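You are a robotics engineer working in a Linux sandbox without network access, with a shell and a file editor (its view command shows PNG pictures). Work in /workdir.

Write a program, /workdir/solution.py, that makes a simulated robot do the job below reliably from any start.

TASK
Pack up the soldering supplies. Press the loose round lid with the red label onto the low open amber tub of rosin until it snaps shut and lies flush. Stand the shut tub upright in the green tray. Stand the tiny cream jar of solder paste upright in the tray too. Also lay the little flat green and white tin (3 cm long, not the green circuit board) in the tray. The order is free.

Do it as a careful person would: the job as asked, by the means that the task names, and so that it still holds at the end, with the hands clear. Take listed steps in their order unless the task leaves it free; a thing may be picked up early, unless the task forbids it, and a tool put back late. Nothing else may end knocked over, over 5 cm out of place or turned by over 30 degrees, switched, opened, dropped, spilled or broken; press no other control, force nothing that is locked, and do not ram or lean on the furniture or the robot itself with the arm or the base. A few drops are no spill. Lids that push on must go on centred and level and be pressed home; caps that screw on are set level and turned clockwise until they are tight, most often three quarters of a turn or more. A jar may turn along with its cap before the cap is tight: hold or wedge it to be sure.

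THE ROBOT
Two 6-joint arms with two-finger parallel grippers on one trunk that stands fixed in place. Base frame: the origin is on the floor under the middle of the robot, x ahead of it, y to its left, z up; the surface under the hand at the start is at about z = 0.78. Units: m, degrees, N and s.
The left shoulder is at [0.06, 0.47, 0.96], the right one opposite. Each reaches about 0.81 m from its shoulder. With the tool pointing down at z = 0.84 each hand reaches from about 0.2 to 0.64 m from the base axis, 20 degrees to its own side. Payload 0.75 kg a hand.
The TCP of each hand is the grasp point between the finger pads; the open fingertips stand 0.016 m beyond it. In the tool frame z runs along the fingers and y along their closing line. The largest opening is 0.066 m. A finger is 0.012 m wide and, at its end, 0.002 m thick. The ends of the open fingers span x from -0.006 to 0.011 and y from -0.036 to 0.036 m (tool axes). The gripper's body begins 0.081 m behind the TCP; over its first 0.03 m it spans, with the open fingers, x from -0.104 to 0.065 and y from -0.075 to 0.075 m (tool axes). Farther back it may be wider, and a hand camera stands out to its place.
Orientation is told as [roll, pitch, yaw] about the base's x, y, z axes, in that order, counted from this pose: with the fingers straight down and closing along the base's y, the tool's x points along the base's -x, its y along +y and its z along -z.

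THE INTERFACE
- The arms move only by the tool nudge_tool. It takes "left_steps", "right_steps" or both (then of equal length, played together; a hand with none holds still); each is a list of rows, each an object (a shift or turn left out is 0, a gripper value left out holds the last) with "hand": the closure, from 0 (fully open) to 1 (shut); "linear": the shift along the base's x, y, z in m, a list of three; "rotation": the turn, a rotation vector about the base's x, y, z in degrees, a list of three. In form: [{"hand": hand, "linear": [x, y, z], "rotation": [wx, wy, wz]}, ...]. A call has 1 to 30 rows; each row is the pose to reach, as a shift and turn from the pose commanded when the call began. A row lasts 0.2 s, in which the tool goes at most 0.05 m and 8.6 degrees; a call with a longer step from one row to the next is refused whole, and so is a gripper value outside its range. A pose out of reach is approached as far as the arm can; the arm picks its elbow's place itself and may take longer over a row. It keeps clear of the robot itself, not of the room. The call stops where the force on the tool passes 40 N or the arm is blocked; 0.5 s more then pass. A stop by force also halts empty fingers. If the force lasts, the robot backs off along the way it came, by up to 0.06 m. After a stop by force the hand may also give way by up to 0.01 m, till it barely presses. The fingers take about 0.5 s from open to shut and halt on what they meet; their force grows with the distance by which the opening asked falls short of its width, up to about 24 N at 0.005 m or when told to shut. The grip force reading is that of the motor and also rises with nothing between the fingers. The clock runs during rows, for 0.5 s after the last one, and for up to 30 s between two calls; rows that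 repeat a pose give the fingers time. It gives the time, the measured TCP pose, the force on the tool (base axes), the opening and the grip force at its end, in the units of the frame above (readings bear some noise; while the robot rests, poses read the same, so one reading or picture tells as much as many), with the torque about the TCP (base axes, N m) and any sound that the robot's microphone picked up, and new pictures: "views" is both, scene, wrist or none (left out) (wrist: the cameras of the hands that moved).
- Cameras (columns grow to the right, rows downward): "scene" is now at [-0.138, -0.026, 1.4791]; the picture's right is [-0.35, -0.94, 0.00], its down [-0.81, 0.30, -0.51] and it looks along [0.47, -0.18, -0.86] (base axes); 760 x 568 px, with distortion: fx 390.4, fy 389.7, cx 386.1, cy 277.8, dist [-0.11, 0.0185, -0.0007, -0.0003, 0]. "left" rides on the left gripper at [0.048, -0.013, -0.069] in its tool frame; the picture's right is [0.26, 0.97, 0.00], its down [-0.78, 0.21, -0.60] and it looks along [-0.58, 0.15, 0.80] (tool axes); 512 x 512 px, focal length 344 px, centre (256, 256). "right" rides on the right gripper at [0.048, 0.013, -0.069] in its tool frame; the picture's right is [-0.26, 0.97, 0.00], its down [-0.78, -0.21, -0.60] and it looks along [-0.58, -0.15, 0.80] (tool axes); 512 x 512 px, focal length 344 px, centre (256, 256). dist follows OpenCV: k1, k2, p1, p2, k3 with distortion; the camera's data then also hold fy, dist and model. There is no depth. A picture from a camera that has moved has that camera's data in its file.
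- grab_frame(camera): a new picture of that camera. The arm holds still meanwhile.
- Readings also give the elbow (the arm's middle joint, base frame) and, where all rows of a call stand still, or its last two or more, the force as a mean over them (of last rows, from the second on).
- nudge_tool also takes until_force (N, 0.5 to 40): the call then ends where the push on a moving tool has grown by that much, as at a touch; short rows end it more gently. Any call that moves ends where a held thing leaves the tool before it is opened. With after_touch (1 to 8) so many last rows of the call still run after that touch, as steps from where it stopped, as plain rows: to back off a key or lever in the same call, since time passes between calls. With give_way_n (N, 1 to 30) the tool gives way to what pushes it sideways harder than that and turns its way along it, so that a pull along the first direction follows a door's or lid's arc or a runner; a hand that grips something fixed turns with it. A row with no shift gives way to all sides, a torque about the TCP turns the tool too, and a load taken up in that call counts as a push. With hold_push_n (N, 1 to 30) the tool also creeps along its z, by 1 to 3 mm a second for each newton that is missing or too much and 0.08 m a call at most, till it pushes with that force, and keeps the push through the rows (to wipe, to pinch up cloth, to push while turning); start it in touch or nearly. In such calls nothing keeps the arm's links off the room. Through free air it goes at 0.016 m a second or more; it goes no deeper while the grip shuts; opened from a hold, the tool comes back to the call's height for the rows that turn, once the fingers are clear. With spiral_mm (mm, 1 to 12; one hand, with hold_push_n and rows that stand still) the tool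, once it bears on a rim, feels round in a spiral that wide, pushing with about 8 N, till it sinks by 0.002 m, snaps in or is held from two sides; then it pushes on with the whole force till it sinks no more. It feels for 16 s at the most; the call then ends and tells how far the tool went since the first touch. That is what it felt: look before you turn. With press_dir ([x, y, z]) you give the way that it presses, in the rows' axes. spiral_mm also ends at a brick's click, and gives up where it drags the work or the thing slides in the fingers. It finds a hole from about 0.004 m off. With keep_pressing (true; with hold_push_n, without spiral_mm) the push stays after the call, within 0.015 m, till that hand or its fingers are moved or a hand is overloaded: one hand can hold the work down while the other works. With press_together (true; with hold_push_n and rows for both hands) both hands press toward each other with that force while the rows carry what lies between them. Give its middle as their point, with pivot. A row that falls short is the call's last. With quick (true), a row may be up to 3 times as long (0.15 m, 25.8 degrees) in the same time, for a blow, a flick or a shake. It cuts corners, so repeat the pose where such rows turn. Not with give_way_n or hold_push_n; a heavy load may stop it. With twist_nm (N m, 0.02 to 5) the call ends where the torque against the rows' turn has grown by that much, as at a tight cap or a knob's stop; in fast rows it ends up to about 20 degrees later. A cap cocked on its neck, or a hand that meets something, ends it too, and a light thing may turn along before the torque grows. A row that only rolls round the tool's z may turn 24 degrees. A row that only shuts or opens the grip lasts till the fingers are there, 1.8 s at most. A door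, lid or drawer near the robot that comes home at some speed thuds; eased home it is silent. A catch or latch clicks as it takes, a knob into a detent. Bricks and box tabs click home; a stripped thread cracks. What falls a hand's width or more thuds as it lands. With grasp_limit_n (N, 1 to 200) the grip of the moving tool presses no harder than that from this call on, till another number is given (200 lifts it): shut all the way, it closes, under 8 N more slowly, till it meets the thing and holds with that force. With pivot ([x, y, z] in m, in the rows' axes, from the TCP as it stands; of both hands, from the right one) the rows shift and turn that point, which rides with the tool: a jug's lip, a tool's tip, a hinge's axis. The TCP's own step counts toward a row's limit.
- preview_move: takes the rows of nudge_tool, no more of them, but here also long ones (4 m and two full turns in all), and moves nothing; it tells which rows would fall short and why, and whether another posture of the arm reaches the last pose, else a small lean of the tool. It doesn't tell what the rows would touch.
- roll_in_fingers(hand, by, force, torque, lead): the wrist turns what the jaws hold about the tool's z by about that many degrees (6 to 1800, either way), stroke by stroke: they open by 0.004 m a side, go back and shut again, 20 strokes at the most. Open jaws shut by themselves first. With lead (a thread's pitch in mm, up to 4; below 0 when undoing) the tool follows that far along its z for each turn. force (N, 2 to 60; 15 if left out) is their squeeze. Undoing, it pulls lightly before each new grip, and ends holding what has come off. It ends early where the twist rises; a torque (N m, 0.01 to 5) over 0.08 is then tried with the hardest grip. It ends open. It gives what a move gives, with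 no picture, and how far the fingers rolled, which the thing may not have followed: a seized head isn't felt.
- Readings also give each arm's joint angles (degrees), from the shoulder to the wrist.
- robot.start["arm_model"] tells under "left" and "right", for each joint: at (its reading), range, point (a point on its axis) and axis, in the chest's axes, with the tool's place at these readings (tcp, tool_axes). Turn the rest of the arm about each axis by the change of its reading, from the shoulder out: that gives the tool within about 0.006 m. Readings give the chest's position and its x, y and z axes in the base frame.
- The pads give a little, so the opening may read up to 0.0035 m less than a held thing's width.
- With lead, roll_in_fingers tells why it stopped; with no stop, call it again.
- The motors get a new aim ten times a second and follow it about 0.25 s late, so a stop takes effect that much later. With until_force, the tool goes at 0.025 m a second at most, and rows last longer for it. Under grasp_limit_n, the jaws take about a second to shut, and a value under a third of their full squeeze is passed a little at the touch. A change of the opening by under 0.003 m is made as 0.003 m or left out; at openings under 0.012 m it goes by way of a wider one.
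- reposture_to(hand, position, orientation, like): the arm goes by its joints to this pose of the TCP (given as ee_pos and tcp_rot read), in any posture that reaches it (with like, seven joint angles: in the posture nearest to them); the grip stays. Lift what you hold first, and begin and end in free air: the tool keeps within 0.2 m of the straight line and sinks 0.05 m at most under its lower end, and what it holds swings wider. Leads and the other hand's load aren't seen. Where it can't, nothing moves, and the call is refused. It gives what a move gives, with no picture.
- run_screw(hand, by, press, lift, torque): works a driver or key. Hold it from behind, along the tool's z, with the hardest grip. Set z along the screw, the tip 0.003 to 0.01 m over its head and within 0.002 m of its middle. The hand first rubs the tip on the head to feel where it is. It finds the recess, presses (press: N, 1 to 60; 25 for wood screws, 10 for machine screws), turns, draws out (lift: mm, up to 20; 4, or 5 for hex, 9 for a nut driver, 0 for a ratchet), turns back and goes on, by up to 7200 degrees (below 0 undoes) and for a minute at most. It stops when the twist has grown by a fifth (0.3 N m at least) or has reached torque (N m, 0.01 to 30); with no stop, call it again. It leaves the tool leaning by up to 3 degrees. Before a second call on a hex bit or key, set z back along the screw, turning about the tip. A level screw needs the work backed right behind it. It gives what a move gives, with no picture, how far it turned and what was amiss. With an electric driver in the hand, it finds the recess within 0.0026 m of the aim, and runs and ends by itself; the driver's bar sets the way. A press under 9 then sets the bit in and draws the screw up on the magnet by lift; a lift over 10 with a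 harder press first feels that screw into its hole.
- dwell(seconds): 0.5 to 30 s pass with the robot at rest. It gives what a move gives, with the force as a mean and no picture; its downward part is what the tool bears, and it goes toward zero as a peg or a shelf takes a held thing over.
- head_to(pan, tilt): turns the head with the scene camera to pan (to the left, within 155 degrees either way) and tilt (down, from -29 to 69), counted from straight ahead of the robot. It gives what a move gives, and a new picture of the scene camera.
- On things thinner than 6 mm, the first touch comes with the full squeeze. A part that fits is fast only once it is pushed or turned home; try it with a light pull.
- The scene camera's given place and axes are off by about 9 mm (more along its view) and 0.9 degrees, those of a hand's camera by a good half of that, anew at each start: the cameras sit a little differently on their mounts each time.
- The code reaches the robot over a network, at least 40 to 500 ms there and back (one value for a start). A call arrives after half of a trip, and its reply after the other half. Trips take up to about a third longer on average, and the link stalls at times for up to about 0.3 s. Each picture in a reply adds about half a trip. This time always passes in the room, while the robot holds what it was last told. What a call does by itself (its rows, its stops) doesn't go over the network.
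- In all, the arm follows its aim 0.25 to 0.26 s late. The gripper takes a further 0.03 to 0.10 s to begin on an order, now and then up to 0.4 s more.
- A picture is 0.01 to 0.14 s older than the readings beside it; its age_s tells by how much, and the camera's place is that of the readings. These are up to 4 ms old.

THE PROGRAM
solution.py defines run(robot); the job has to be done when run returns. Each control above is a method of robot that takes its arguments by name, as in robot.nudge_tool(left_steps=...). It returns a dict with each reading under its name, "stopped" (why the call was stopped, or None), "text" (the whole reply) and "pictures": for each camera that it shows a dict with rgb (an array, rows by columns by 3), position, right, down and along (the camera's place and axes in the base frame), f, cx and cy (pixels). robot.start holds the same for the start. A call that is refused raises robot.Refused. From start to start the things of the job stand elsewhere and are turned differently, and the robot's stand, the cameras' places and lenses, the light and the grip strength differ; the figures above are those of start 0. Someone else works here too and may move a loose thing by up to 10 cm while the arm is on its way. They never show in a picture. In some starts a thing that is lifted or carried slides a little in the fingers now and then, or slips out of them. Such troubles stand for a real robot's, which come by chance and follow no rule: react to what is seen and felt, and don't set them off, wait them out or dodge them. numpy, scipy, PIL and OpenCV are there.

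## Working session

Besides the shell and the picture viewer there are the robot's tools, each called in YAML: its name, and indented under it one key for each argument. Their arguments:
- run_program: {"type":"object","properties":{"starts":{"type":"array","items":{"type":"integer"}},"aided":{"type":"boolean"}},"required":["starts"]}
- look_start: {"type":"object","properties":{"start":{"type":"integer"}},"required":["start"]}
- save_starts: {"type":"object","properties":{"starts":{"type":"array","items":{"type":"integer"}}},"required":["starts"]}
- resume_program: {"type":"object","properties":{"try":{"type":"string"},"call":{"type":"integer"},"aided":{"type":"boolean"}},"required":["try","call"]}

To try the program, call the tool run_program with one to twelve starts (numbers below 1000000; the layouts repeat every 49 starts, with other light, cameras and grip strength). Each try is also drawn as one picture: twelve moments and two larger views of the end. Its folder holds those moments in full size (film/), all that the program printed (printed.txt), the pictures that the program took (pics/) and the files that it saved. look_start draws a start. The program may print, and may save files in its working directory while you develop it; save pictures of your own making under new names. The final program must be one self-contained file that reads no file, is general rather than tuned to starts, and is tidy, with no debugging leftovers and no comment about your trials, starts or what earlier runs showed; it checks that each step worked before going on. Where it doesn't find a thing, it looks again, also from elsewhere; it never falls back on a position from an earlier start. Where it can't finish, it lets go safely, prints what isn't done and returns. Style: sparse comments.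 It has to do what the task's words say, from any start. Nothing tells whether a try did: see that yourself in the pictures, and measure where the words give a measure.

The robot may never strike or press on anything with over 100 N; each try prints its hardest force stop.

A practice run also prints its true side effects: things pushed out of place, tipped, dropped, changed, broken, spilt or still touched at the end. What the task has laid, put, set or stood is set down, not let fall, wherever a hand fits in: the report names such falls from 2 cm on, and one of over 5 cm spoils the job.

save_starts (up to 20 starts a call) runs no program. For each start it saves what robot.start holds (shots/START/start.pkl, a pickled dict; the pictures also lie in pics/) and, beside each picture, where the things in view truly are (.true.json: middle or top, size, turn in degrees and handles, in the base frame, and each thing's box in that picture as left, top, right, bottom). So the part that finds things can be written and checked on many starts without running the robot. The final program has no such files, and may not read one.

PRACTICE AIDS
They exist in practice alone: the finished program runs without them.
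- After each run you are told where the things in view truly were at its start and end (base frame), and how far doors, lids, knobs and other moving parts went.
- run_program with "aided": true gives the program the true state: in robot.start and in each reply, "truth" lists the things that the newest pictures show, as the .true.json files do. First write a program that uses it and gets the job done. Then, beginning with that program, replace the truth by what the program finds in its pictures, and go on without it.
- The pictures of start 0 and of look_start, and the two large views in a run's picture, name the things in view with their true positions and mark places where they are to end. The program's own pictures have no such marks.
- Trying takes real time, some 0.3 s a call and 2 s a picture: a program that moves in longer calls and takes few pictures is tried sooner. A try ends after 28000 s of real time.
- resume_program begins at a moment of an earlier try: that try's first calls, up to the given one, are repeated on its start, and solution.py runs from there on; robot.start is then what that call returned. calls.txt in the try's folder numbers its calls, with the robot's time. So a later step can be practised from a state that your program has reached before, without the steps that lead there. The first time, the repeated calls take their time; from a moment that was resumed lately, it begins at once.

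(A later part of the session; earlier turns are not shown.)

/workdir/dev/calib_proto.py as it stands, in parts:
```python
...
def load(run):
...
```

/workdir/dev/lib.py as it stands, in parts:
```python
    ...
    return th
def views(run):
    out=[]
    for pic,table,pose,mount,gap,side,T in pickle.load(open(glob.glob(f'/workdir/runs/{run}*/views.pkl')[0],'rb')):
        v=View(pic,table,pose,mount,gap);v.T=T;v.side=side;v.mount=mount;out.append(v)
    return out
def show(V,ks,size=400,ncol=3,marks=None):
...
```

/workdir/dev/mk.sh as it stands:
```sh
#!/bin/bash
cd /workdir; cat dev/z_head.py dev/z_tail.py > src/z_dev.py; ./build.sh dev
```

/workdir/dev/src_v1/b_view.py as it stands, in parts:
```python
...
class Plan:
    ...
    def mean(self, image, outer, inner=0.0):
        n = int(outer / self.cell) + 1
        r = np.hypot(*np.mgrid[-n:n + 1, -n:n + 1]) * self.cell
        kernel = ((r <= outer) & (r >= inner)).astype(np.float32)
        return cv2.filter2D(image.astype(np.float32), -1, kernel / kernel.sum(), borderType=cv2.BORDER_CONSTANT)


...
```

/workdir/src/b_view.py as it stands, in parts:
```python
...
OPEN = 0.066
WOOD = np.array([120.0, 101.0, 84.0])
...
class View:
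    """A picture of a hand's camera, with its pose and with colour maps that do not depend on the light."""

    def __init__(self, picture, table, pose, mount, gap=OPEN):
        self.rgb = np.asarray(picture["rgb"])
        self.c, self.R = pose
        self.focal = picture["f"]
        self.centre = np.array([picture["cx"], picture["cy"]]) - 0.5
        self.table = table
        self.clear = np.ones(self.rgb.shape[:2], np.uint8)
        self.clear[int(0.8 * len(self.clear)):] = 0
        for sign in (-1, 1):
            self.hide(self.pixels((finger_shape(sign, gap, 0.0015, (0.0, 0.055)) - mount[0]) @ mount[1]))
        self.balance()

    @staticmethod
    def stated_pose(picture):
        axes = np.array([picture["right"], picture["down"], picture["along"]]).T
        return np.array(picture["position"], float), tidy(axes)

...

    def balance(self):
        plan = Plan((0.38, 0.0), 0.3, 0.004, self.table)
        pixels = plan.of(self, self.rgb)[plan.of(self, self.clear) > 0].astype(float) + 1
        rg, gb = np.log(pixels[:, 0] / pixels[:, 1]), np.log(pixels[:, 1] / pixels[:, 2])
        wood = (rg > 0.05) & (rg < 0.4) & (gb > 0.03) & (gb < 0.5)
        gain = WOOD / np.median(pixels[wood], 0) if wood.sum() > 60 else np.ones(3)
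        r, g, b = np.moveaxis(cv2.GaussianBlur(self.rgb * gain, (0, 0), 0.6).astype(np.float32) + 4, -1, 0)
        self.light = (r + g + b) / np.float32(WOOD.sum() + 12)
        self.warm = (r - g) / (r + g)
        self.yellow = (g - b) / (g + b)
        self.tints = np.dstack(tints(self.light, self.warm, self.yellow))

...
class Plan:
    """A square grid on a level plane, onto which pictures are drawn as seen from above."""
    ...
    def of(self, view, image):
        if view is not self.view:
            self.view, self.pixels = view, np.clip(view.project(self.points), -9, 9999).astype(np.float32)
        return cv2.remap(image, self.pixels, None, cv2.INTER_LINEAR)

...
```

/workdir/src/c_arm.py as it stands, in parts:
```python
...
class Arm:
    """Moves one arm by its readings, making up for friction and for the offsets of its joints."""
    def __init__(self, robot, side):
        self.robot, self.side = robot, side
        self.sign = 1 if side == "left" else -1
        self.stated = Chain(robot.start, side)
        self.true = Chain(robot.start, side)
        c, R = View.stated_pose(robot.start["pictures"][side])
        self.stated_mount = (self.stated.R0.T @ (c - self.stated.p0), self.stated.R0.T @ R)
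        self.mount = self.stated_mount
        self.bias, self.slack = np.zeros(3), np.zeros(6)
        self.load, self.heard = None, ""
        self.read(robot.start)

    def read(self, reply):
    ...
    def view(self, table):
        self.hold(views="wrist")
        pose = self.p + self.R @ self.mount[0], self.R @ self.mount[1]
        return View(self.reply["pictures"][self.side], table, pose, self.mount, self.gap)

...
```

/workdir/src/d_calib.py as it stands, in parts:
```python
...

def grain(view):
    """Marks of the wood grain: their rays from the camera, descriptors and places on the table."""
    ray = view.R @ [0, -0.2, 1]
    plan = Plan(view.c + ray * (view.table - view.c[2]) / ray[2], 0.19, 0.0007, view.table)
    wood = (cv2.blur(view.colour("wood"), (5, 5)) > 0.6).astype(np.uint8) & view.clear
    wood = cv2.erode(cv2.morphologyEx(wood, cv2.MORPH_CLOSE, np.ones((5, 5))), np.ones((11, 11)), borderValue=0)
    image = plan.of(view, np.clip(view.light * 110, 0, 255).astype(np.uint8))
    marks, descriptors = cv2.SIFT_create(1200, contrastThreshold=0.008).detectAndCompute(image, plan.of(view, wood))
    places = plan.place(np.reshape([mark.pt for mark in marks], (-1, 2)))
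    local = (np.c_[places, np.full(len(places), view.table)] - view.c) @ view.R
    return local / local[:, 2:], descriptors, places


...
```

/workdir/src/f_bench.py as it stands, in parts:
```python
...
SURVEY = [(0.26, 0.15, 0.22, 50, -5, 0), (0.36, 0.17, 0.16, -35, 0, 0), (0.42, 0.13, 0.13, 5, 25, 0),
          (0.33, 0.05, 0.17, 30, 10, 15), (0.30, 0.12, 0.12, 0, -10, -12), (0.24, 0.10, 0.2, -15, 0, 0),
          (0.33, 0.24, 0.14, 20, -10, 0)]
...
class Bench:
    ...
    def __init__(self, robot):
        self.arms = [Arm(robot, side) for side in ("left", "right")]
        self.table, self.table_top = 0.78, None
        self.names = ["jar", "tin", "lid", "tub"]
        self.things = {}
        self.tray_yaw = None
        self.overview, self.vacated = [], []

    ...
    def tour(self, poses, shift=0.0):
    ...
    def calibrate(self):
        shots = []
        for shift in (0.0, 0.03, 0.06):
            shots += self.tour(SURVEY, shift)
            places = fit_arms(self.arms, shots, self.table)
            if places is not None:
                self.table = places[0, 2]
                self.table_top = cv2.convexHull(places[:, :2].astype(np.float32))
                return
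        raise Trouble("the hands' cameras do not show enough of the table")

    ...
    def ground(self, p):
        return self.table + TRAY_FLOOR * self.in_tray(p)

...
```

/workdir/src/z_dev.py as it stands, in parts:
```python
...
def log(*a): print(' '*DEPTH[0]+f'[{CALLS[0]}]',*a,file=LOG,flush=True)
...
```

save_starts:
  starts: [118,119,120,121,122,123,124,125,126,127,128,129,130,131,132,133,134,135,136,137]

```text
shots/118: start.pkl, pics/000_scene.true.json, pics/000_right.true.json, pics/000_left.true.json
shots/119: start.pkl, pics/000_scene.true.json, pics/000_right.true.json, pics/000_left.true.json
shots/120: start.pkl, pics/000_scene.true.json, pics/000_right.true.json, pics/000_left.true.json
shots/121: start.pkl, pics/000_scene.true.json, pics/000_right.true.json, pics/000_left.true.json
shots/122: start.pkl, pics/000_scene.true.json, pics/000_right.true.json, pics/000_left.true.json
shots/123: start.pkl, pics/000_scene.true.json, pics/000_right.true.json, pics/000_left.true.json
shots/124: start.pkl, pics/000_scene.true.json, pics/000_right.true.json, pics/000_left.true.json
shots/125: start.pkl, pics/000_scene.true.json, pics/000_right.true.json, pics/000_left.true.json
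shots/126: start.pkl, pics/000_scene.true.json, pics/000_right.true.json, pics/000_left.true.json
shots/127: start.pkl, pics/000_scene.true.json, pics/000_right.true.json, pics/000_left.true.json
shots/128: start.pkl, pics/000_scene.true.json, pics/000_right.true.json, pics/000_left.true.json
shots/129: start.pkl, pics/000_scene.true.json, pics/000_right.true.json, pics/000_left.true.json
shots/130: start.pkl, pics/000_scene.true.json, pics/000_right.true.json, pics/000_left.true.json
shots/131: start.pkl, pics/000_scene.true.json, pics/000_right.true.json, pics/000_left.true.json
shots/132: start.pkl, pics/000_scene.true.json, pics/000_right.true.json, pics/000_left.true.json
shots/133: start.pkl, pics/000_scene.true.json, pics/000_right.true.json, pics/000_left.true.json
shots/134: start.pkl, pics/000_scene.true.json, pics/000_right.true.json, pics/000_left.true.json
shots/135: start.pkl, pics/000_scene.true.json, pics/000_right.true.json, pics/000_left.true.json
shots/136: start.pkl, pics/000_scene.true.json, pics/000_right.true.json, pics/000_left.true.json
shots/137: start.pkl, pics/000_scene.true.json, pics/000_right.true.json, pics/000_left.true.json
```

```bash
cd /workdir && ls shots | wc -l && cat > dev/cast.py <<'EOF'
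exec(open('/workdir/dev/lib.py').read())
import os
rows=[]
class R: pass
for s in sorted(map(int,os.listdir('shots'))):
    st=pickle.load(open(f'shots/{s}/start.pkl','rb'));r=R();r.start=st
    for side in('left','right'):
        a=Arm(r,side);pic=st['pictures'][side]
        v=View(pic,0.78,View.stated_pose(pic),a.mount)
        plan=Plan((0.47,0.05),0.18,0.004,0.78)
        px=plan.of(v,v.rgb)[plan.of(v,v.clear)>0].astype(float)+1
        ch=-np.diff(np.log(px),axis=1);m=np.median(ch,0)
        c=m
        for _ in range(4): k=(np.abs(ch-c)<[0.1,0.14]).all(1);c=np.median(ch[k],0)
        rows.append((s,side=='left',len(px),k.mean(),*m,*c,np.median(px[k].mean(1))))
rows=np.array(rows)
print('n px, share, median rg gb, mode rg gb, level')
for q in (0,2,10,50,90,98,100): print(q,np.round(np.percentile(rows[:,2:],q,axis=0),3).tolist())
for k in (6,7,8):
    o=np.argsort(rows[:,k]);print(k,[(int(rows[i,0]),'rl'[int(rows[i,1])],*np.round(rows[i,6:9],2).tolist()) for i in list(o[:5])+list(o[-3:])])
print([(int(r[0]),int(r[1]),int(r[2]),round(r[3],2)) for r in rows if r[3]<0.55 or r[2]<1500])
EOF
python3 dev/cast.py
```

```text
80
n px, share, median rg gb, mode rg gb, level
0 [0.0, nan, nan, nan, nan, nan, nan]
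2 [0.0, nan, nan, nan, nan, nan, nan]
10 [309.5, nan, nan, nan, nan, nan, nan]
50 [3239.5, nan, nan, nan, nan, nan, nan]
90 [6537.3, nan, nan, nan, nan, nan, nan]
98 [6908.02, nan, nan, nan, nan, nan, nan]
100 [7157.0, nan, nan, nan, nan, nan, nan]
6 [(98, 'r', -0.38, 0.16, 101.33), (99, 'r', 0.04, -0.0, 47.67), (134, 'r', 0.05, 0.12, 110.67), (17, 'l', 0.05, 0.11, 86.33), (39, 'r', 0.06, 0.15, 91.33), (29, 'r', nan, nan, nan), (22, 'r', nan, nan, nan), (20, 'r', nan, nan, nan)]
7 [(99, 'r', 0.04, -0.0, 47.67), (3, 'r', 0.08, 0.05, 124.83), (3, 'l', 0.09, 0.06, 121.67), (136, 'r', 0.11, 0.07, 102.0), (130, 'r', 0.08, 0.08, 112.33), (23, 'l', nan, nan, nan), (128, 'r', nan, nan, nan), (25, 'l', nan, nan, nan)]
8 [(99, 'r', 0.04, -0.0, 47.67), (131, 'r', 0.27, 0.26, 55.67), (132, 'r', 0.2, 0.24, 59.67), (26, 'r', 0.17, 0.2, 68.0), (34, 'r', 0.17, 0.18, 68.33), (20, 'r', nan, nan, nan), (29, 'l', nan, nan, nan), (29, 'r', nan, nan, nan)]
[(1, 0, 791, np.float64(0.91)), (3, 0, 756, np.float64(0.51)), (4, 0, 64, np.float64(1.0)), (6, 0, 987, np.float64(1.0)), (7, 0, 319, np.float64(0.74)), (8, 0, 558, np.float64(1.0)), (9, 0, 574, np.float64(0.68)), (11, 0, 165, np.float64(1.0)), (12, 0, 983, np.float64(0.99)), (13, 0, 1137, np.float64(0.74)), (15, 0, 710, np.float64(0.97)), (16, 0, 996, np.float64(0.83)), (18, 0, 745, np.float64(0.51)), (19, 0, 88, np.float64(0.99)), (20, 0, 0, np.float64(nan)), (21, 0, 1393, np.float64(0.85)), (22, 0, 0, np.float64(nan)), (23, 1, 0, np.float64(nan)), (24, 0, 1073, np.float64(0.71)), (25, 1, 0, np.float64(nan)), (26, 0, 761, np.float64(0.51)), (29, 1, 0, np.float64(nan)), (29, 0, 0, np.float64(nan)), (30, 0, 85, np.float64(1.0)), (32, 0, 742, np.float64(0.96)), (33, 0, 987, np.float64(0.79)), (36, 0, 1272, np.float64(0.92)), (37, 0, 553, np.float64(0.75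)), (39, 0, 684, np.float64(0.85)), (98, 0, 854, np.float64(0.58)), (99, 0, 443, np.float64(0.66)), (102, 0, 224, np.float64(0.95)), (103, 0, 818, np.float64(0.81)), (104, 0, 591, np.float64(1.0)), (105, 0, 12, np.float64(0.58)), (106, 0, 951, np.float64(0.81)), (107, 0, 2, np.float64(1.0)), (109, 0, 625, np.float64(1.0)), (110, 0, 409, np.float64(0.83)), (113, 0, 890, np.float64(0.94)), (114, 0, 1221, np.float64(0.78)), (117, 0, 76, np.float64(0.89)), (118, 0, 439, np.float64(1.0)), (120, 0, 359, np.float64(0.97)), (121, 0, 925, np.float64(0.58)), (122, 0, 405, np.float64(1.0)), (124, 0, 923, np.float64(0.54)), (127, 0, 977, np.float64(0.57)), (128, 0, 0, np.float64(nan)), (129, 0, 1335, np.float64(0.81)), (130, 0, 424, np.float64(0.66)), (131, 0, 1067, np.float64(0.84)), (132, 0, 1312, np.float64(0.69)), (133, 0, 1160, np.float64(0.82)), (134, 0, 891, np.float64(0.94)), (135, 0, 325, np.float64(0.89)), (137, 0, 216, np.float64(0.95))]
numpy/_core/fromnumeric.py:3860: RuntimeWarning: Mean of empty slice.
  return _methods._mean(a, axis=axis, dtype=dtype,
numpy/_core/_methods.py:136: RuntimeWarning: invalid value encountered in divide
  ret = um.true_divide(
/workdir/dev/cast.py:15: RuntimeWarning: Mean of empty slice.
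  rows.append((s,side=='left',len(px),k.mean(),*m,*c,np.median(px[k].mean(1))))
numpy/_core/_methods.py:144: RuntimeWarning: invalid value encountered in scalar divide
  ret = ret.dtype.type(ret / rcount)
```

```bash
cd /workdir && cat > dev/cast.py <<'EOF'
exec(open('/workdir/dev/lib.py').read())
import os,warnings
warnings.simplefilter('ignore')
rows=[]
class R: pass
for s in sorted(map(int,os.listdir('shots'))):
    st=pickle.load(open(f'shots/{s}/start.pkl','rb'));r=R();r.start=st
    for k,side in enumerate(('left','right','scene')):
        a=Arm(r,'left' if k==2 else side);pic=st['pictures'][side]
        v=View(pic,0.78,View.stated_pose(pic),a.mount)
        if k==2: v.clear[:]=1
        plan=Plan((0.47,0.05),0.18,0.004,0.78)
        px=plan.of(v,v.rgb)[plan.of(v,v.clear)>0].astype(float)+1
        ch=-np.diff(np.log(px),axis=1)
        if k==2:
            keep=px.mean(1)>np.percentile(px.mean(1),45);px,ch=px[keep],ch[keep]
        if len(px)<1400: continue
        c=m=np.median(ch,0)
        for _ in range(4): n=(np.abs(ch-c)<[0.1,0.14]).all(1);c=np.median(ch[n],0)
        g=cv2.cvtColor(v.rgb,cv2.COLOR_RGB2GRAY).astype(np.float32)
        noise=np.percentile(cv2.blur(np.abs(cv2.Laplacian(g,-1)),(15,15)),10)
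        rows.append((s,k,len(px),n.mean(),*c,np.median(px[n].mean(1)),noise,(v.rgb.max(-1)>=254).mean()))
rows=np.array(rows)
print(len(rows),'n px, share, mode rg gb, level, noise, clipped')
for q in (0,2,10,50,90,98,100): print(q,np.round(np.percentile(rows[:,2:],q,axis=0),3).tolist())
print('sd',rows[:,4:7].std(0))
for k in (4,5,6,7):
    o=np.argsort(rows[:,k]);print(k,[(int(rows[i,0]),'lrs'[int(rows[i,1])],*np.round(rows[i,4:8],2).tolist()) for i in list(o[:4])+list(o[-3:])])
print('RUNS')
out=[]
for f in sorted(glob.glob('runs/02[09]*/views.pkl')+glob.glob('runs/01[678]*/views.pkl')):
    D=pickle.load(open(f,'rb'))[:14];line=f.split('/')[1]
    for side in('left','right'):
        P=[]
        for pic,table,pose,mount,gap,sd,T in D:
            if sd==side:
                v=View(pic,table,pose,mount,gap);P.append(plan.of(v,v.rgb)[plan.of(v,v.clear)>0].astype(float)+1)
        px=np.vstack(P);ch=-np.diff(np.log(px),axis=1);c=np.median(ch,0)
        each=np.array([np.median(-np.diff(np.log(p),axis=1),0) for p in P if len(p)>50])
        line+=f' | {c[0]:.2f} {c[1]:.2f} {np.median(px.mean(1)):.0f} dev {np.abs(each-c).max(0)} share {(np.abs(ch-c)<[0.1,0.14]).all(1).mean():.2f}'
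    print(line)
EOF
python3 dev/cast.py
```

```text
183 n px, share, mode rg gb, level, noise, clipped
0 [2167.0, 0.65, 0.053, 0.057, 60.667, 1.596, 0.0]
2 [2400.0, 0.696, 0.088, 0.101, 71.68, 1.687, 0.0]
10 [2872.2, 0.765, 0.113, 0.135, 80.067, 1.863, 0.0]
50 [4543.0, 0.828, 0.16, 0.194, 93.333, 2.911, 0.003]
90 [6489.2, 0.892, 0.205, 0.255, 112.2, 5.029, 0.018]
98 [6902.96, 0.91, 0.232, 0.293, 122.387, 5.496, 0.044]
100 [7157.0, 0.962, 0.264, 0.379, 189.333, 5.902, 0.15]
sd [  0.04   0.05  14.44]
4 [(17, 'l', 0.05, 0.11, 86.33, 2.33), (17, 'r', 0.07, 0.12, 86.0, 2.71), (136, 'l', 0.08, 0.08, 97.33, 3.12), (134, 's', 0.09, 0.16, 89.67, 3.19), (111, 'r', 0.24, 0.23, 111.67, 3.11), (109, 's', 0.26, 0.25, 76.5, 4.27), (14, 's', 0.26, 0.38, 91.33, 3.9)]
5 [(3, 'l', 0.09, 0.06, 121.67, 2.83), (136, 'r', 0.11, 0.07, 102.0, 1.82), (136, 'l', 0.08, 0.08, 97.33, 3.12), (108, 'l', 0.15, 0.09, 123.67, 4.95), (18, 's', 0.19, 0.32, 92.33, 1.6), (19, 's', 0.22, 0.32, 83.0, 3.3), (14, 's', 0.26, 0.38, 91.33, 3.9)]
6 [(26, 's', 0.22, 0.26, 60.67, 1.74), (98, 's', 0.23, 0.26, 64.33, 2.99), (34, 'r', 0.17, 0.18, 68.33, 3.9), (38, 's', 0.18, 0.24, 69.33, 4.98), (13, 's', 0.11, 0.15, 127.33, 2.0), (108, 's', 0.15, 0.11, 135.67, 3.3), (117, 'l', 0.15, 0.14, 189.33, 5.04)]
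7 [(18, 's', 0.19, 0.32, 92.33, 1.6), (14, 'r', 0.18, 0.25, 83.67, 1.65), (29, 's', 0.16, 0.21, 83.67, 1.68), (115, 's', 0.18, 0.24, 88.67, 1.68), (137, 'l', 0.2, 0.27, 111.67, 5.63), (119, 'l', 0.2, 0.23, 93.67, 5.74), (39, 'l', 0.12, 0.21, 107.33, 5.9)]
RUNS
016_start0 | 0.15 0.14 93 dev [ 0.01  0.02] share 0.78 | 0.17 0.16 111 dev [ 0.54  0.06] share 0.72
016_start35 | 0.16 0.20 88 dev [ 0.01  0.01] share 0.80 | 0.17 0.18 87 dev [ 0.6   0.05] share 0.80
016_start6 | 0.17 0.21 95 dev [ 0.01  0.01] share 0.85 | 0.14 0.17 91 dev [ 0.01  0.01] share 0.86
017_start10 | 0.18 0.21 101 dev [ 0.    0.01] share 0.84 | 0.16 0.17 91 dev [ 0.01  0.01] share 0.86
017_start21 | 0.20 0.22 94 dev [ 0.01  0.02] share 0.79 | 0.16 0.23 91 dev [ 0.02  0.01] share 0.79
017_start39 | 0.12 0.21 103 dev [ 0.01  0.01] share 0.83 | 0.09 0.19 92 dev [ 0.02  0.01] share 0.81
017_start6 | 0.17 0.21 95 dev [ 0.01  0.01] share 0.85 | 0.14 0.17 91 dev [ 0.01  0.01] share 0.85
018_start1 | 0.16 0.18 100 dev [ 0.01  0.01] share 0.80 | 0.16 0.17 100 dev [ 0.64  0.04] share 0.79
018_start31 | 0.19 0.21 91 dev [ 0.01  0.02] share 0.75 | 0.15 0.19 83 dev [ 0.01  0.02] share 0.77
018_start36 | 0.15 0.16 101 dev [ 0.01  0.01] share 0.81 | 0.13 0.17 111 dev [ 0.11  0.02] share 0.82
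018_start39 | 0.12 0.21 103 dev [ 0.01  0.01] share 0.83 | 0.09 0.19 92 dev [ 0.02  0.01] share 0.81
020_start11 | 0.16 0.22 100 dev [ 0.  0.] share 0.83 | 0.14 0.24 102 dev [ 0.01  0.01] share 0.79
020_start3 | 0.09 0.07 106 dev [ 0.01  0.01] share 0.78 | 0.11 0.10 122 dev [ 0.61  0.04] share 0.69
020_start5 | 0.13 0.22 81 dev [ 0.01  0.02] share 0.78 | 0.13 0.17 105 dev [ 0.01  0.01] share 0.80
020_start7 | 0.17 0.24 79 dev [ 0.01  0.02] share 0.82 | 0.22 0.26 83 dev [ 0.04  0.01] share 0.80
020_start8 | 0.18 0.19 84 dev [ 0.    0.02] share 0.86 | 0.16 0.17 91 dev [ 0.01  0.01] share 0.83
020_start9 | 0.18 0.21 82 dev [ 0.01  0.01] share 0.84 | 0.16 0.18 98 dev [ 0.04  0.01] share 0.80
029_start12 | 0.11 0.18 78 dev [ 0.01  0.01] share 0.80 | 0.10 0.16 91 dev [ 0.04  0.02] share 0.88
029_start13 | 0.18 0.20 100 dev [ 0.01  0.01] share 0.80 | 0.19 0.19 103 dev [ 0.06  0.02] share 0.79
029_start15 | 0.14 0.16 84 dev [ 0.01  0.01] share 0.83 | 0.19 0.19 94 dev [ 0.01  0.01] share 0.85
029_start16 | 0.16 0.19 111 dev [ 0.01  0.01] share 0.81 | 0.13 0.16 98 dev [ 0.01  0.01] share 0.81
029_start18 | 0.21 0.28 79 dev [ 0.01  0.01] share 0.82 | 0.19 0.27 88 dev [ 0.66  0.04] share 0.75
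029_start19 | 0.23 0.31 72 dev [ 0.01  0.01] share 0.80 | 0.23 0.31 84 dev [ 0.01  0.02] share 0.83
029_start20 | 0.10 0.13 98 dev [ 0.  0.] share 0.85 | -0.09 0.02 95 dev [ 0.01  0.01] share 0.82
029_start4 | 0.19 0.21 81 dev [ 0.    0.01] share 0.86 | 0.20 0.22 85 dev [ 0.01  0.01] share 0.86
```

```bash
cd /workdir && python3 - <<'EOF'
import cv2,numpy as np
rows=[]
for ss in ((117,99),(14,20),(108,26)):
    r=[]
    for s in ss:
        for c in('left','right','scene'):
            im=cv2.imread(f'shots/{s}/pics/000_{c}.png');im=cv2.resize(im,(256,256),interpolation=cv2.INTER_AREA);cv2.putText(im,f'{s}{c[0]}',(4,250),0,0.6,(0,255,255),2);r.append(im)
    rows.append(np.hstack(r))
cv2.imwrite('/tmp/a.png',np.vstack(rows))
EOF
```

```text
(no output)
```

View /tmp/a.png

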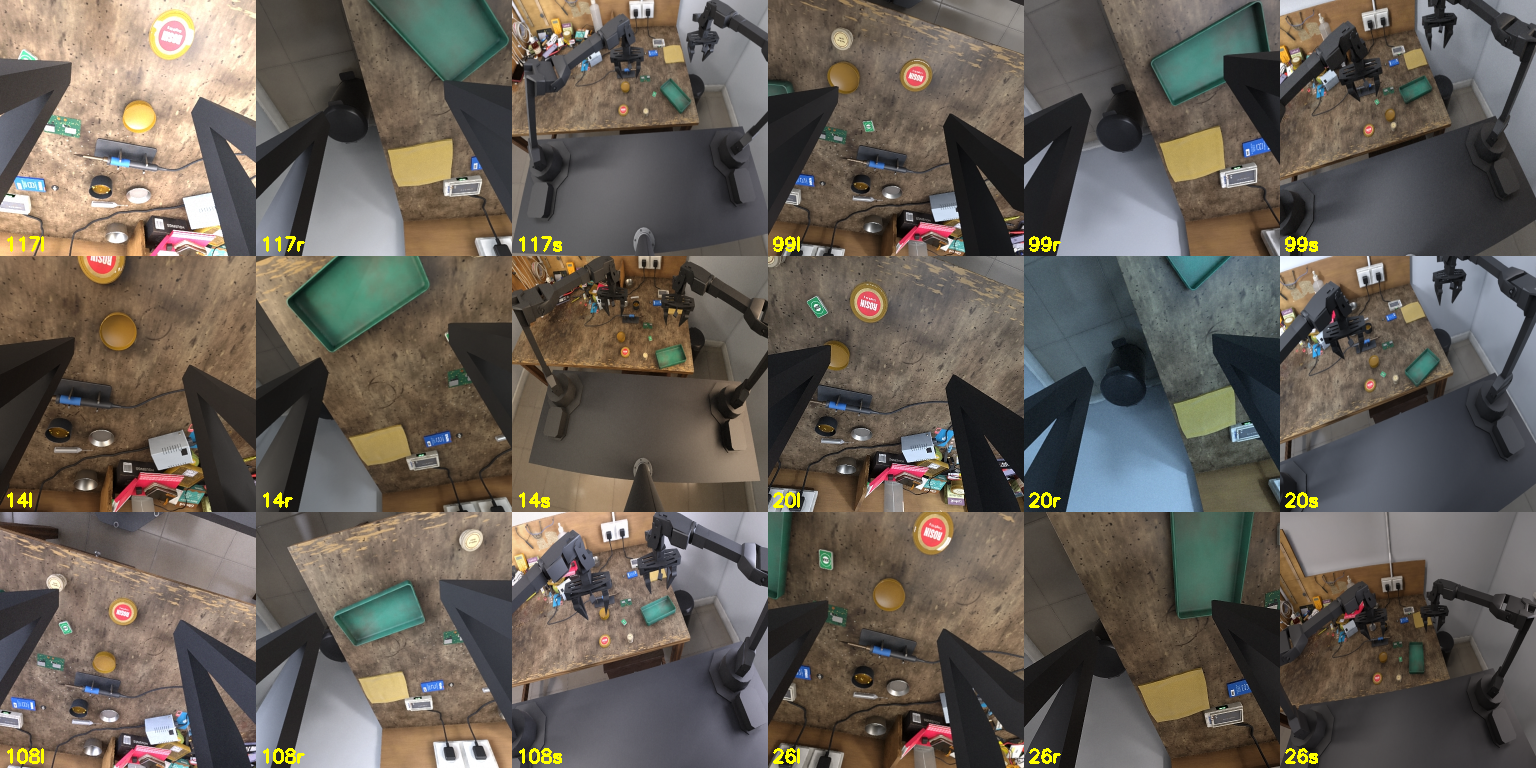

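save_starts:
  starts: [147,148,149,150,151,152,153,154,155,156,157,158,159,160,161,162,163,164,165,166]

```text
shots/147: start.pkl, pics/000_scene.true.json, pics/000_right.true.json, pics/000_left.true.json
shots/148: start.pkl, pics/000_scene.true.json, pics/000_right.true.json, pics/000_left.true.json
shots/149: start.pkl, pics/000_scene.true.json, pics/000_right.true.json, pics/000_left.true.json
shots/150: start.pkl, pics/000_scene.true.json, pics/000_right.true.json, pics/000_left.true.json
shots/151: start.pkl, pics/000_scene.true.json, pics/000_right.true.json, pics/000_left.true.json
shots/152: start.pkl, pics/000_scene.true.json, pics/000_right.true.json, pics/000_left.true.json
shots/153: start.pkl, pics/000_scene.true.json, pics/000_right.true.json, pics/000_left.true.json
shots/154: start.pkl, pics/000_scene.true.json, pics/000_right.true.json, pics/000_left.true.json
shots/155: start.pkl, pics/000_scene.true.json, pics/000_right.true.json, pics/000_left.true.json
shots/156: start.pkl, pics/000_scene.true.json, pics/000_right.true.json, pics/000_left.true.json
shots/157: start.pkl, pics/000_scene.true.json, pics/000_right.true.json, pics/000_left.true.json
shots/158: start.pkl, pics/000_scene.true.json, pics/000_right.true.json, pics/000_left.true.json
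shots/159: start.pkl, pics/000_scene.true.json, pics/000_right.true.json, pics/000_left.true.json
shots/160: start.pkl, pics/000_scene.true.json, pics/000_right.true.json, pics/000_left.true.json
shots/161: start.pkl, pics/000_scene.true.json, pics/000_right.true.json, pics/000_left.true.json
shots/162: start.pkl, pics/000_scene.true.json, pics/000_right.true.json, pics/000_left.true.json
shots/163: start.pkl, pics/000_scene.true.json, pics/000_right.true.json, pics/000_left.true.json
shots/164: start.pkl, pics/000_scene.true.json, pics/000_right.true.json, pics/000_left.true.json
shots/165: start.pkl, pics/000_scene.true.json, pics/000_right.true.json, pics/000_left.true.json
shots/166: start.pkl, pics/000_scene.true.json, pics/000_right.true.json, pics/000_left.true.json
```

save_starts:
  starts: [167,168,169,170,171,172,173,174,175,176,177,178,179,180,181,182,183,184,185,186]

```text
shots/167: start.pkl, pics/000_scene.true.json, pics/000_right.true.json, pics/000_left.true.json
shots/168: start.pkl, pics/000_scene.true.json, pics/000_right.true.json, pics/000_left.true.json
shots/169: start.pkl, pics/000_scene.true.json, pics/000_right.true.json, pics/000_left.true.json
shots/170: start.pkl, pics/000_scene.true.json, pics/000_right.true.json, pics/000_left.true.json
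shots/171: start.pkl, pics/000_scene.true.json, pics/000_right.true.json, pics/000_left.true.json
shots/172: start.pkl, pics/000_scene.true.json, pics/000_right.true.json, pics/000_left.true.json
shots/173: start.pkl, pics/000_scene.true.json, pics/000_right.true.json, pics/000_left.true.json
shots/174: start.pkl, pics/000_scene.true.json, pics/000_right.true.json, pics/000_left.true.json
shots/175: start.pkl, pics/000_scene.true.json, pics/000_right.true.json, pics/000_left.true.json
shots/176: start.pkl, pics/000_scene.true.json, pics/000_right.true.json, pics/000_left.true.json
shots/177: start.pkl, pics/000_scene.true.json, pics/000_right.true.json, pics/000_left.true.json
shots/178: start.pkl, pics/000_scene.true.json, pics/000_right.true.json, pics/000_left.true.json
shots/179: start.pkl, pics/000_scene.true.json, pics/000_right.true.json, pics/000_left.true.json
shots/180: start.pkl, pics/000_scene.true.json, pics/000_right.true.json, pics/000_left.true.json
shots/181: start.pkl, pics/000_scene.true.json, pics/000_right.true.json, pics/000_left.true.json
shots/182: start.pkl, pics/000_scene.true.json, pics/000_right.true.json, pics/000_left.true.json
shots/183: start.pkl, pics/000_scene.true.json, pics/000_right.true.json, pics/000_left.true.json
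shots/184: start.pkl, pics/000_scene.true.json, pics/000_right.true.json, pics/000_left.true.json
shots/185: start.pkl, pics/000_scene.true.json, pics/000_right.true.json, pics/000_left.true.json
shots/186: start.pkl, pics/000_scene.true.json, pics/000_right.true.json, pics/000_left.true.json
```

save_starts:
  starts: [196,197,198,199,200,201,202,203,204,205,206,207,208,209,210,211,212,213,214,215]

```text
shots/196: start.pkl, pics/000_scene.true.json, pics/000_right.true.json, pics/000_left.true.json
shots/197: start.pkl, pics/000_scene.true.json, pics/000_right.true.json, pics/000_left.true.json
shots/198: start.pkl, pics/000_scene.true.json, pics/000_right.true.json, pics/000_left.true.json
shots/199: start.pkl, pics/000_scene.true.json, pics/000_right.true.json, pics/000_left.true.json
shots/200: start.pkl, pics/000_scene.true.json, pics/000_right.true.json, pics/000_left.true.json
shots/201: start.pkl, pics/000_scene.true.json, pics/000_right.true.json, pics/000_left.true.json
shots/202: start.pkl, pics/000_scene.true.json, pics/000_right.true.json, pics/000_left.true.json
shots/203: start.pkl, pics/000_scene.true.json, pics/000_right.true.json, pics/000_left.true.json
shots/204: start.pkl, pics/000_scene.true.json, pics/000_right.true.json, pics/000_left.true.json
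shots/205: start.pkl, pics/000_scene.true.json, pics/000_right.true.json, pics/000_left.true.json
shots/206: start.pkl, pics/000_scene.true.json, pics/000_right.true.json, pics/000_left.true.json
shots/207: start.pkl, pics/000_scene.true.json, pics/000_right.true.json, pics/000_left.true.json
shots/208: start.pkl, pics/000_scene.true.json, pics/000_right.true.json, pics/000_left.true.json
shots/209: start.pkl, pics/000_scene.true.json, pics/000_right.true.json, pics/000_left.true.json
shots/210: start.pkl, pics/000_scene.true.json, pics/000_right.true.json, pics/000_left.true.json
shots/211: start.pkl, pics/000_scene.true.json, pics/000_right.true.json, pics/000_left.true.json
shots/212: start.pkl, pics/000_scene.true.json, pics/000_right.true.json, pics/000_left.true.json
shots/213: start.pkl, pics/000_scene.true.json, pics/000_right.true.json, pics/000_left.true.json
shots/214: start.pkl, pics/000_scene.true.json, pics/000_right.true.json, pics/000_left.true.json
shots/215: start.pkl, pics/000_scene.true.json, pics/000_right.true.json, pics/000_left.true.json
```

save_starts:
  starts: [216,217,218,219,220,221,222,223,224,225,226,227,228,229,230,231,232,233,234,235]

```text
shots/216: start.pkl, pics/000_scene.true.json, pics/000_right.true.json, pics/000_left.true.json
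shots/217: start.pkl, pics/000_scene.true.json, pics/000_right.true.json, pics/000_left.true.json
shots/218: start.pkl, pics/000_scene.true.json, pics/000_right.true.json, pics/000_left.true.json
shots/219: start.pkl, pics/000_scene.true.json, pics/000_right.true.json, pics/000_left.true.json
shots/220: start.pkl, pics/000_scene.true.json, pics/000_right.true.json, pics/000_left.true.json
shots/221: start.pkl, pics/000_scene.true.json, pics/000_right.true.json, pics/000_left.true.json
shots/222: start.pkl, pics/000_scene.true.json, pics/000_right.true.json, pics/000_left.true.json
shots/223: start.pkl, pics/000_scene.true.json, pics/000_right.true.json, pics/000_left.true.json
shots/224: start.pkl, pics/000_scene.true.json, pics/000_right.true.json, pics/000_left.true.json
shots/225: start.pkl, pics/000_scene.true.json, pics/000_right.true.json, pics/000_left.true.json
shots/226: start.pkl, pics/000_scene.true.json, pics/000_right.true.json, pics/000_left.true.json
shots/227: start.pkl, pics/000_scene.true.json, pics/000_right.true.json, pics/000_left.true.json
shots/228: start.pkl, pics/000_scene.true.json, pics/000_right.true.json, pics/000_left.true.json
shots/229: start.pkl, pics/000_scene.true.json, pics/000_right.true.json, pics/000_left.true.json
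shots/230: start.pkl, pics/000_scene.true.json, pics/000_right.true.json, pics/000_left.true.json
shots/231: start.pkl, pics/000_scene.true.json, pics/000_right.true.json, pics/000_left.true.json
shots/232: start.pkl, pics/000_scene.true.json, pics/000_right.true.json, pics/000_left.true.json
shots/233: start.pkl, pics/000_scene.true.json, pics/000_right.true.json, pics/000_left.true.json
shots/234: start.pkl, pics/000_scene.true.json, pics/000_right.true.json, pics/000_left.true.json
shots/235: start.pkl, pics/000_scene.true.json, pics/000_right.true.json, pics/000_left.true.json
```

```bash
cd /workdir && cat > dev/odd.py <<'EOF'
import cv2,numpy as np,os
rows=[]
for s in sorted(map(int,os.listdir('shots'))):
    F=[]
    for c in('left','right','scene'):
        im=cv2.imread(f'shots/{s}/pics/000_{c}.png')[...,::-1].astype(np.float32)
        g=im.mean(-1);px=im.reshape(-1,3)+2
        r,gg,b=np.log(px).T
        wood=(r-gg>-0.15)&(r-gg<0.45)&(gg-b>-0.2)
        lap=np.abs(cv2.Laplacian(g,-1));noise=np.percentile(cv2.blur(lap,(15,15)),10)
        g1=cv2.GaussianBlur(g,(0,0),0.7);g2=cv2.GaussianBlur(g,(0,0),2.0)
        gm=lambda x:np.percentile(np.hypot(cv2.Sobel(x,-1,1,0),cv2.Sobel(x,-1,0,1)),99.7)
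        F.append([np.log(np.percentile(g,75)),np.median(r-gg),np.median(gg-b),np.log(noise/np.sqrt(np.median(g))),np.log(gm(g1)/gm(g2)),np.log(np.percentile(g,3)+3)])
    rows.append((s,np.array(F)))
S=np.array([r[0] for r in rows]);F=np.array([r[1] for r in rows])
Z=(F-np.median(F,0))/(1.48*np.median(np.abs(F-np.median(F,0)),0))
odd=[]
for i,s in enumerate(S):
    for c in range(3):
        if np.abs(Z[i,c]).max()>3.3: print(s,'lrs'[c],np.round(Z[i,c],1));odd.append((np.abs(Z[i,c]).max(),s,('left','right','scene')[c]))
ims=[]
for _,s,c in sorted(odd,reverse=True)[:24]:
    im=cv2.resize(cv2.imread(f'shots/{s}/pics/000_{c}.png'),(256,256),interpolation=cv2.INTER_AREA);cv2.putText(im,f'{s}{c[0]}',(4,250),0,0.6,(0,255,255),2);ims.append(im)
while len(ims)%6: ims.append(ims[0]*0)
cv2.imwrite('/tmp/a.png',np.vstack([np.hstack(ims[i:i+6]) for i in range(0,len(ims),6)]))
print(len(S))
EOF
python3 dev/odd.py
```

```text
3 l [ 1.7 -1.8 -3.6 -0.5  0.2  0.9]
14 s [-0.7  3.   3.5  0.9  0.9 -0.2]
20 r [ 0.4 -6.5 -4.7  1.2 -0.3  0. ]
30 s [ 3.8 -0.6 -0.4 -1.   1.2  2. ]
117 l [ 5.5 -0.3 -1.1  0.3  0.7  3.7]
131 r [-3.1  3.1  2.4 -0.4 -0.  -4.1]
170 s [ 4.3 -0.7  0.2 -0.5  0.7  1.6]
175 l [ 3.7 -1.  -1.3 -1.6 -2.2  1.3]
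185 s [-1.7  7.2  2.7 -1.  -1.4 -1.3]
216 l [ 0.3 -1.  -3.4  0.8  0.4 -0.9]
224 l [-6.4  0.7  1.4  1.2  0.9 -5.3]
228 r [ 1.2 -1.9 -3.5 -0.3 -1.   1.1]
160
```

View /tmp/a.png

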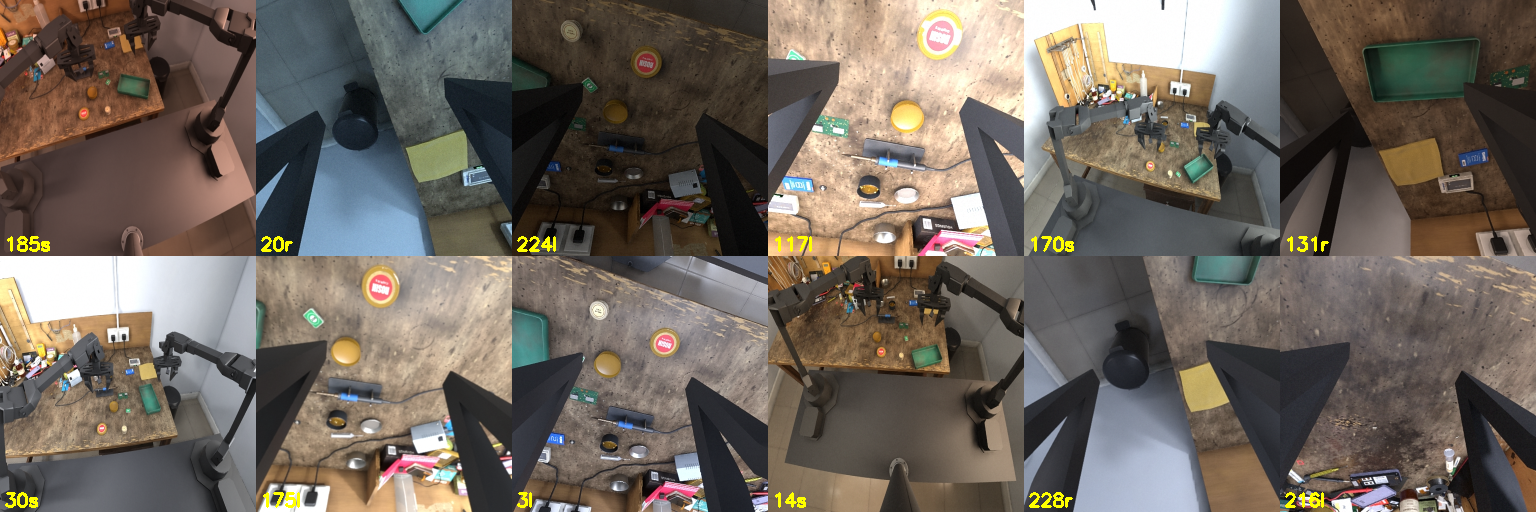

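```bash
cd /workdir && python3 - <<'EOF'
p='src/b_view.py'
s=open(p).read()
s=s.replace("def __init__(self, picture, table, pose, mount, gap=OPEN):","def __init__(self, picture, table, pose, mount, gap, wood):")
s=s.replace("""        self.balance()

""","""        plan = Plan((0.42, 0.0), 0.26, 0.004, table)
        self.ground = plan.of(self, self.rgb)[plan.of(self, self.clear) > 0] + 1.0
        self.balance(wood)

""")
a=s.index("    def balance(self):");b=s.index("        r, g, b = np.moveaxis")
s=s[:a]+'''    def balance(self, wood):
        """Makes the colour maps, given the colour in which this camera shows the table's wood."""
        alike = (np.abs(np.diff(np.log(self.ground / wood))) < [0.12, 0.15]).all(1)
        gain = WOOD / (np.median(self.ground[alike], 0) if alike.sum() > 60 else wood)
'''+s[b:]
open(p,'w').write(s)
p='src/c_arm.py'
s=open(p).read()
s=s.replace("self.mount = self.stated_mount\n","self.mount, self.wood = self.stated_mount, WOOD\n")
s=s.replace("table, pose, self.mount, self.gap)","table, pose, self.mount, self.gap, self.wood)")
open(p,'w').write(s)
p='src/d_calib.py'
s=open(p).read()
s=s.replace('''def grain(view):''','''def fit_colours(arm, shots):
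    """Takes what most of the arm's shots show on the table as the colour of the wood."""
    views = [shot.view for shot in shots if shot.arm is arm]
    arm.wood = np.median(np.vstack([view.ground for view in views]), 0)
    for view in views:
        view.balance(arm.wood)


def grain(view):''')
open(p,'w').write(s)
p='src/f_bench.py'
s=open(p).read()
s=s.replace("""            shots += self.tour(SURVEY, shift)
""","""            shots += self.tour(SURVEY, shift)
            for arm in self.arms:
                fit_colours(arm, shots)
""")
open(p,'w').write(s)
p='dev/lib.py'
s=open(p).read()
s=s.replace("""v=View(pic,table,pose,mount,gap);v.T=T;v.side=side;v.mount=mount;out.append(v)
""","""v=View(dict(pic,rgb=spoil(pic['rgb'],side)) if spoil else pic,table,pose,mount,gap,WOOD);v.T=T;v.side=side;v.mount=mount;out.append(v)
    for side in('left','right'):
        wood=np.median(np.vstack([v.ground for v in out[:14] if v.side==side]),0)
        for v in out:
            if v.side==side: v.balance(wood);v.wood=wood
""").replace("def views(run):","def views(run,spoil=None,n=999):").replace("'rb')):\n        v=View","'rb'))[:n]:\n        v=View")
open(p,'w').write(s)
EOF
python3 - <<'EOF'
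exec(open('/workdir/dev/lib.py').read())
for f in sorted(glob.glob('runs/02[09]*')):
    V=views(f[5:]+'/',n=14) if 0 else views(f[5:],n=14);line=f[5:]
    for side in('left','right'):
        vs=[v for v in V if v.side==side];G=np.vstack([v.ground for v in vs]);w=vs[0].wood
        al=(np.abs(np.diff(np.log(G/w)))<[0.12,0.15]).all(1)
        line+=f' | {-np.diff(np.log(w))} off {np.diff(np.log(np.median(G[al],0)/w))} share {al.mean():.2f}'
    print(line,min(len(grain(v)[0]) for v in V))
EOF
dev/mk.sh
```

```text
020_start11 | [ 0.16  0.22] off [ 0.  0.] share 0.84 | [ 0.13  0.24] off [-0.01  0.01] share 0.82 511
020_start3 | [ 0.06  0.07] off [-0.03  0.01] share 0.77 | [ 0.03  0.1 ] off [-0.08  0.  ] share 0.71 606
020_start5 | [ 0.12  0.22] off [-0.01  0.01] share 0.76 | [ 0.06  0.17] off [-0.07  0.01] share 0.72 599
020_start7 | [ 0.15  0.25] off [-0.01  0.01] share 0.81 | [ 0.15  0.26] off [-0.08  0.01] share 0.71 690
020_start8 | [ 0.18  0.19] off [ 0.    0.01] share 0.81 | [ 0.11  0.18] off [-0.05  0.02] share 0.74 678
020_start9 | [ 0.15  0.21] off [-0.02  0.  ] share 0.79 | [ 0.1   0.19] off [-0.06  0.  ] share 0.74 641
029_start12 | [ 0.1   0.19] off [-0.01  0.02] share 0.81 | [ 0.02  0.16] off [-0.08 -0.  ] share 0.70 643
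029_start13 | [ 0.16  0.21] off [-0.02  0.01] share 0.78 | [ 0.1   0.19] off [-0.08 -0.  ] share 0.61 516
029_start15 | [ 0.14  0.15] off [ 0.   -0.01] share 0.79 | [ 0.1   0.18] off [-0.08  0.  ] share 0.67 689
029_start16 | [ 0.15  0.19] off [-0.01  0.  ] share 0.78 | [ 0.07  0.16] off [-0.06  0.01] share 0.72 591
029_start18 | [ 0.2   0.29] off [-0.01  0.01] share 0.81 | [ 0.09  0.3 ] off [-0.1   0.03] share 0.54 586
029_start19 | [ 0.22  0.34] off [-0.01  0.02] share 0.77 | [ 0.19  0.32] off [-0.05  0.  ] share 0.77 622
029_start20 | [ 0.09  0.12] off [-0.01  0.01] share 0.82 | [-0.14  0.01] off [-0.04  0.  ] share 0.77 572
029_start4 | [ 0.18  0.21] off [-0.01 -0.01] share 0.84 | [ 0.15  0.23] off [-0.06  0.  ] share 0.75 626
```

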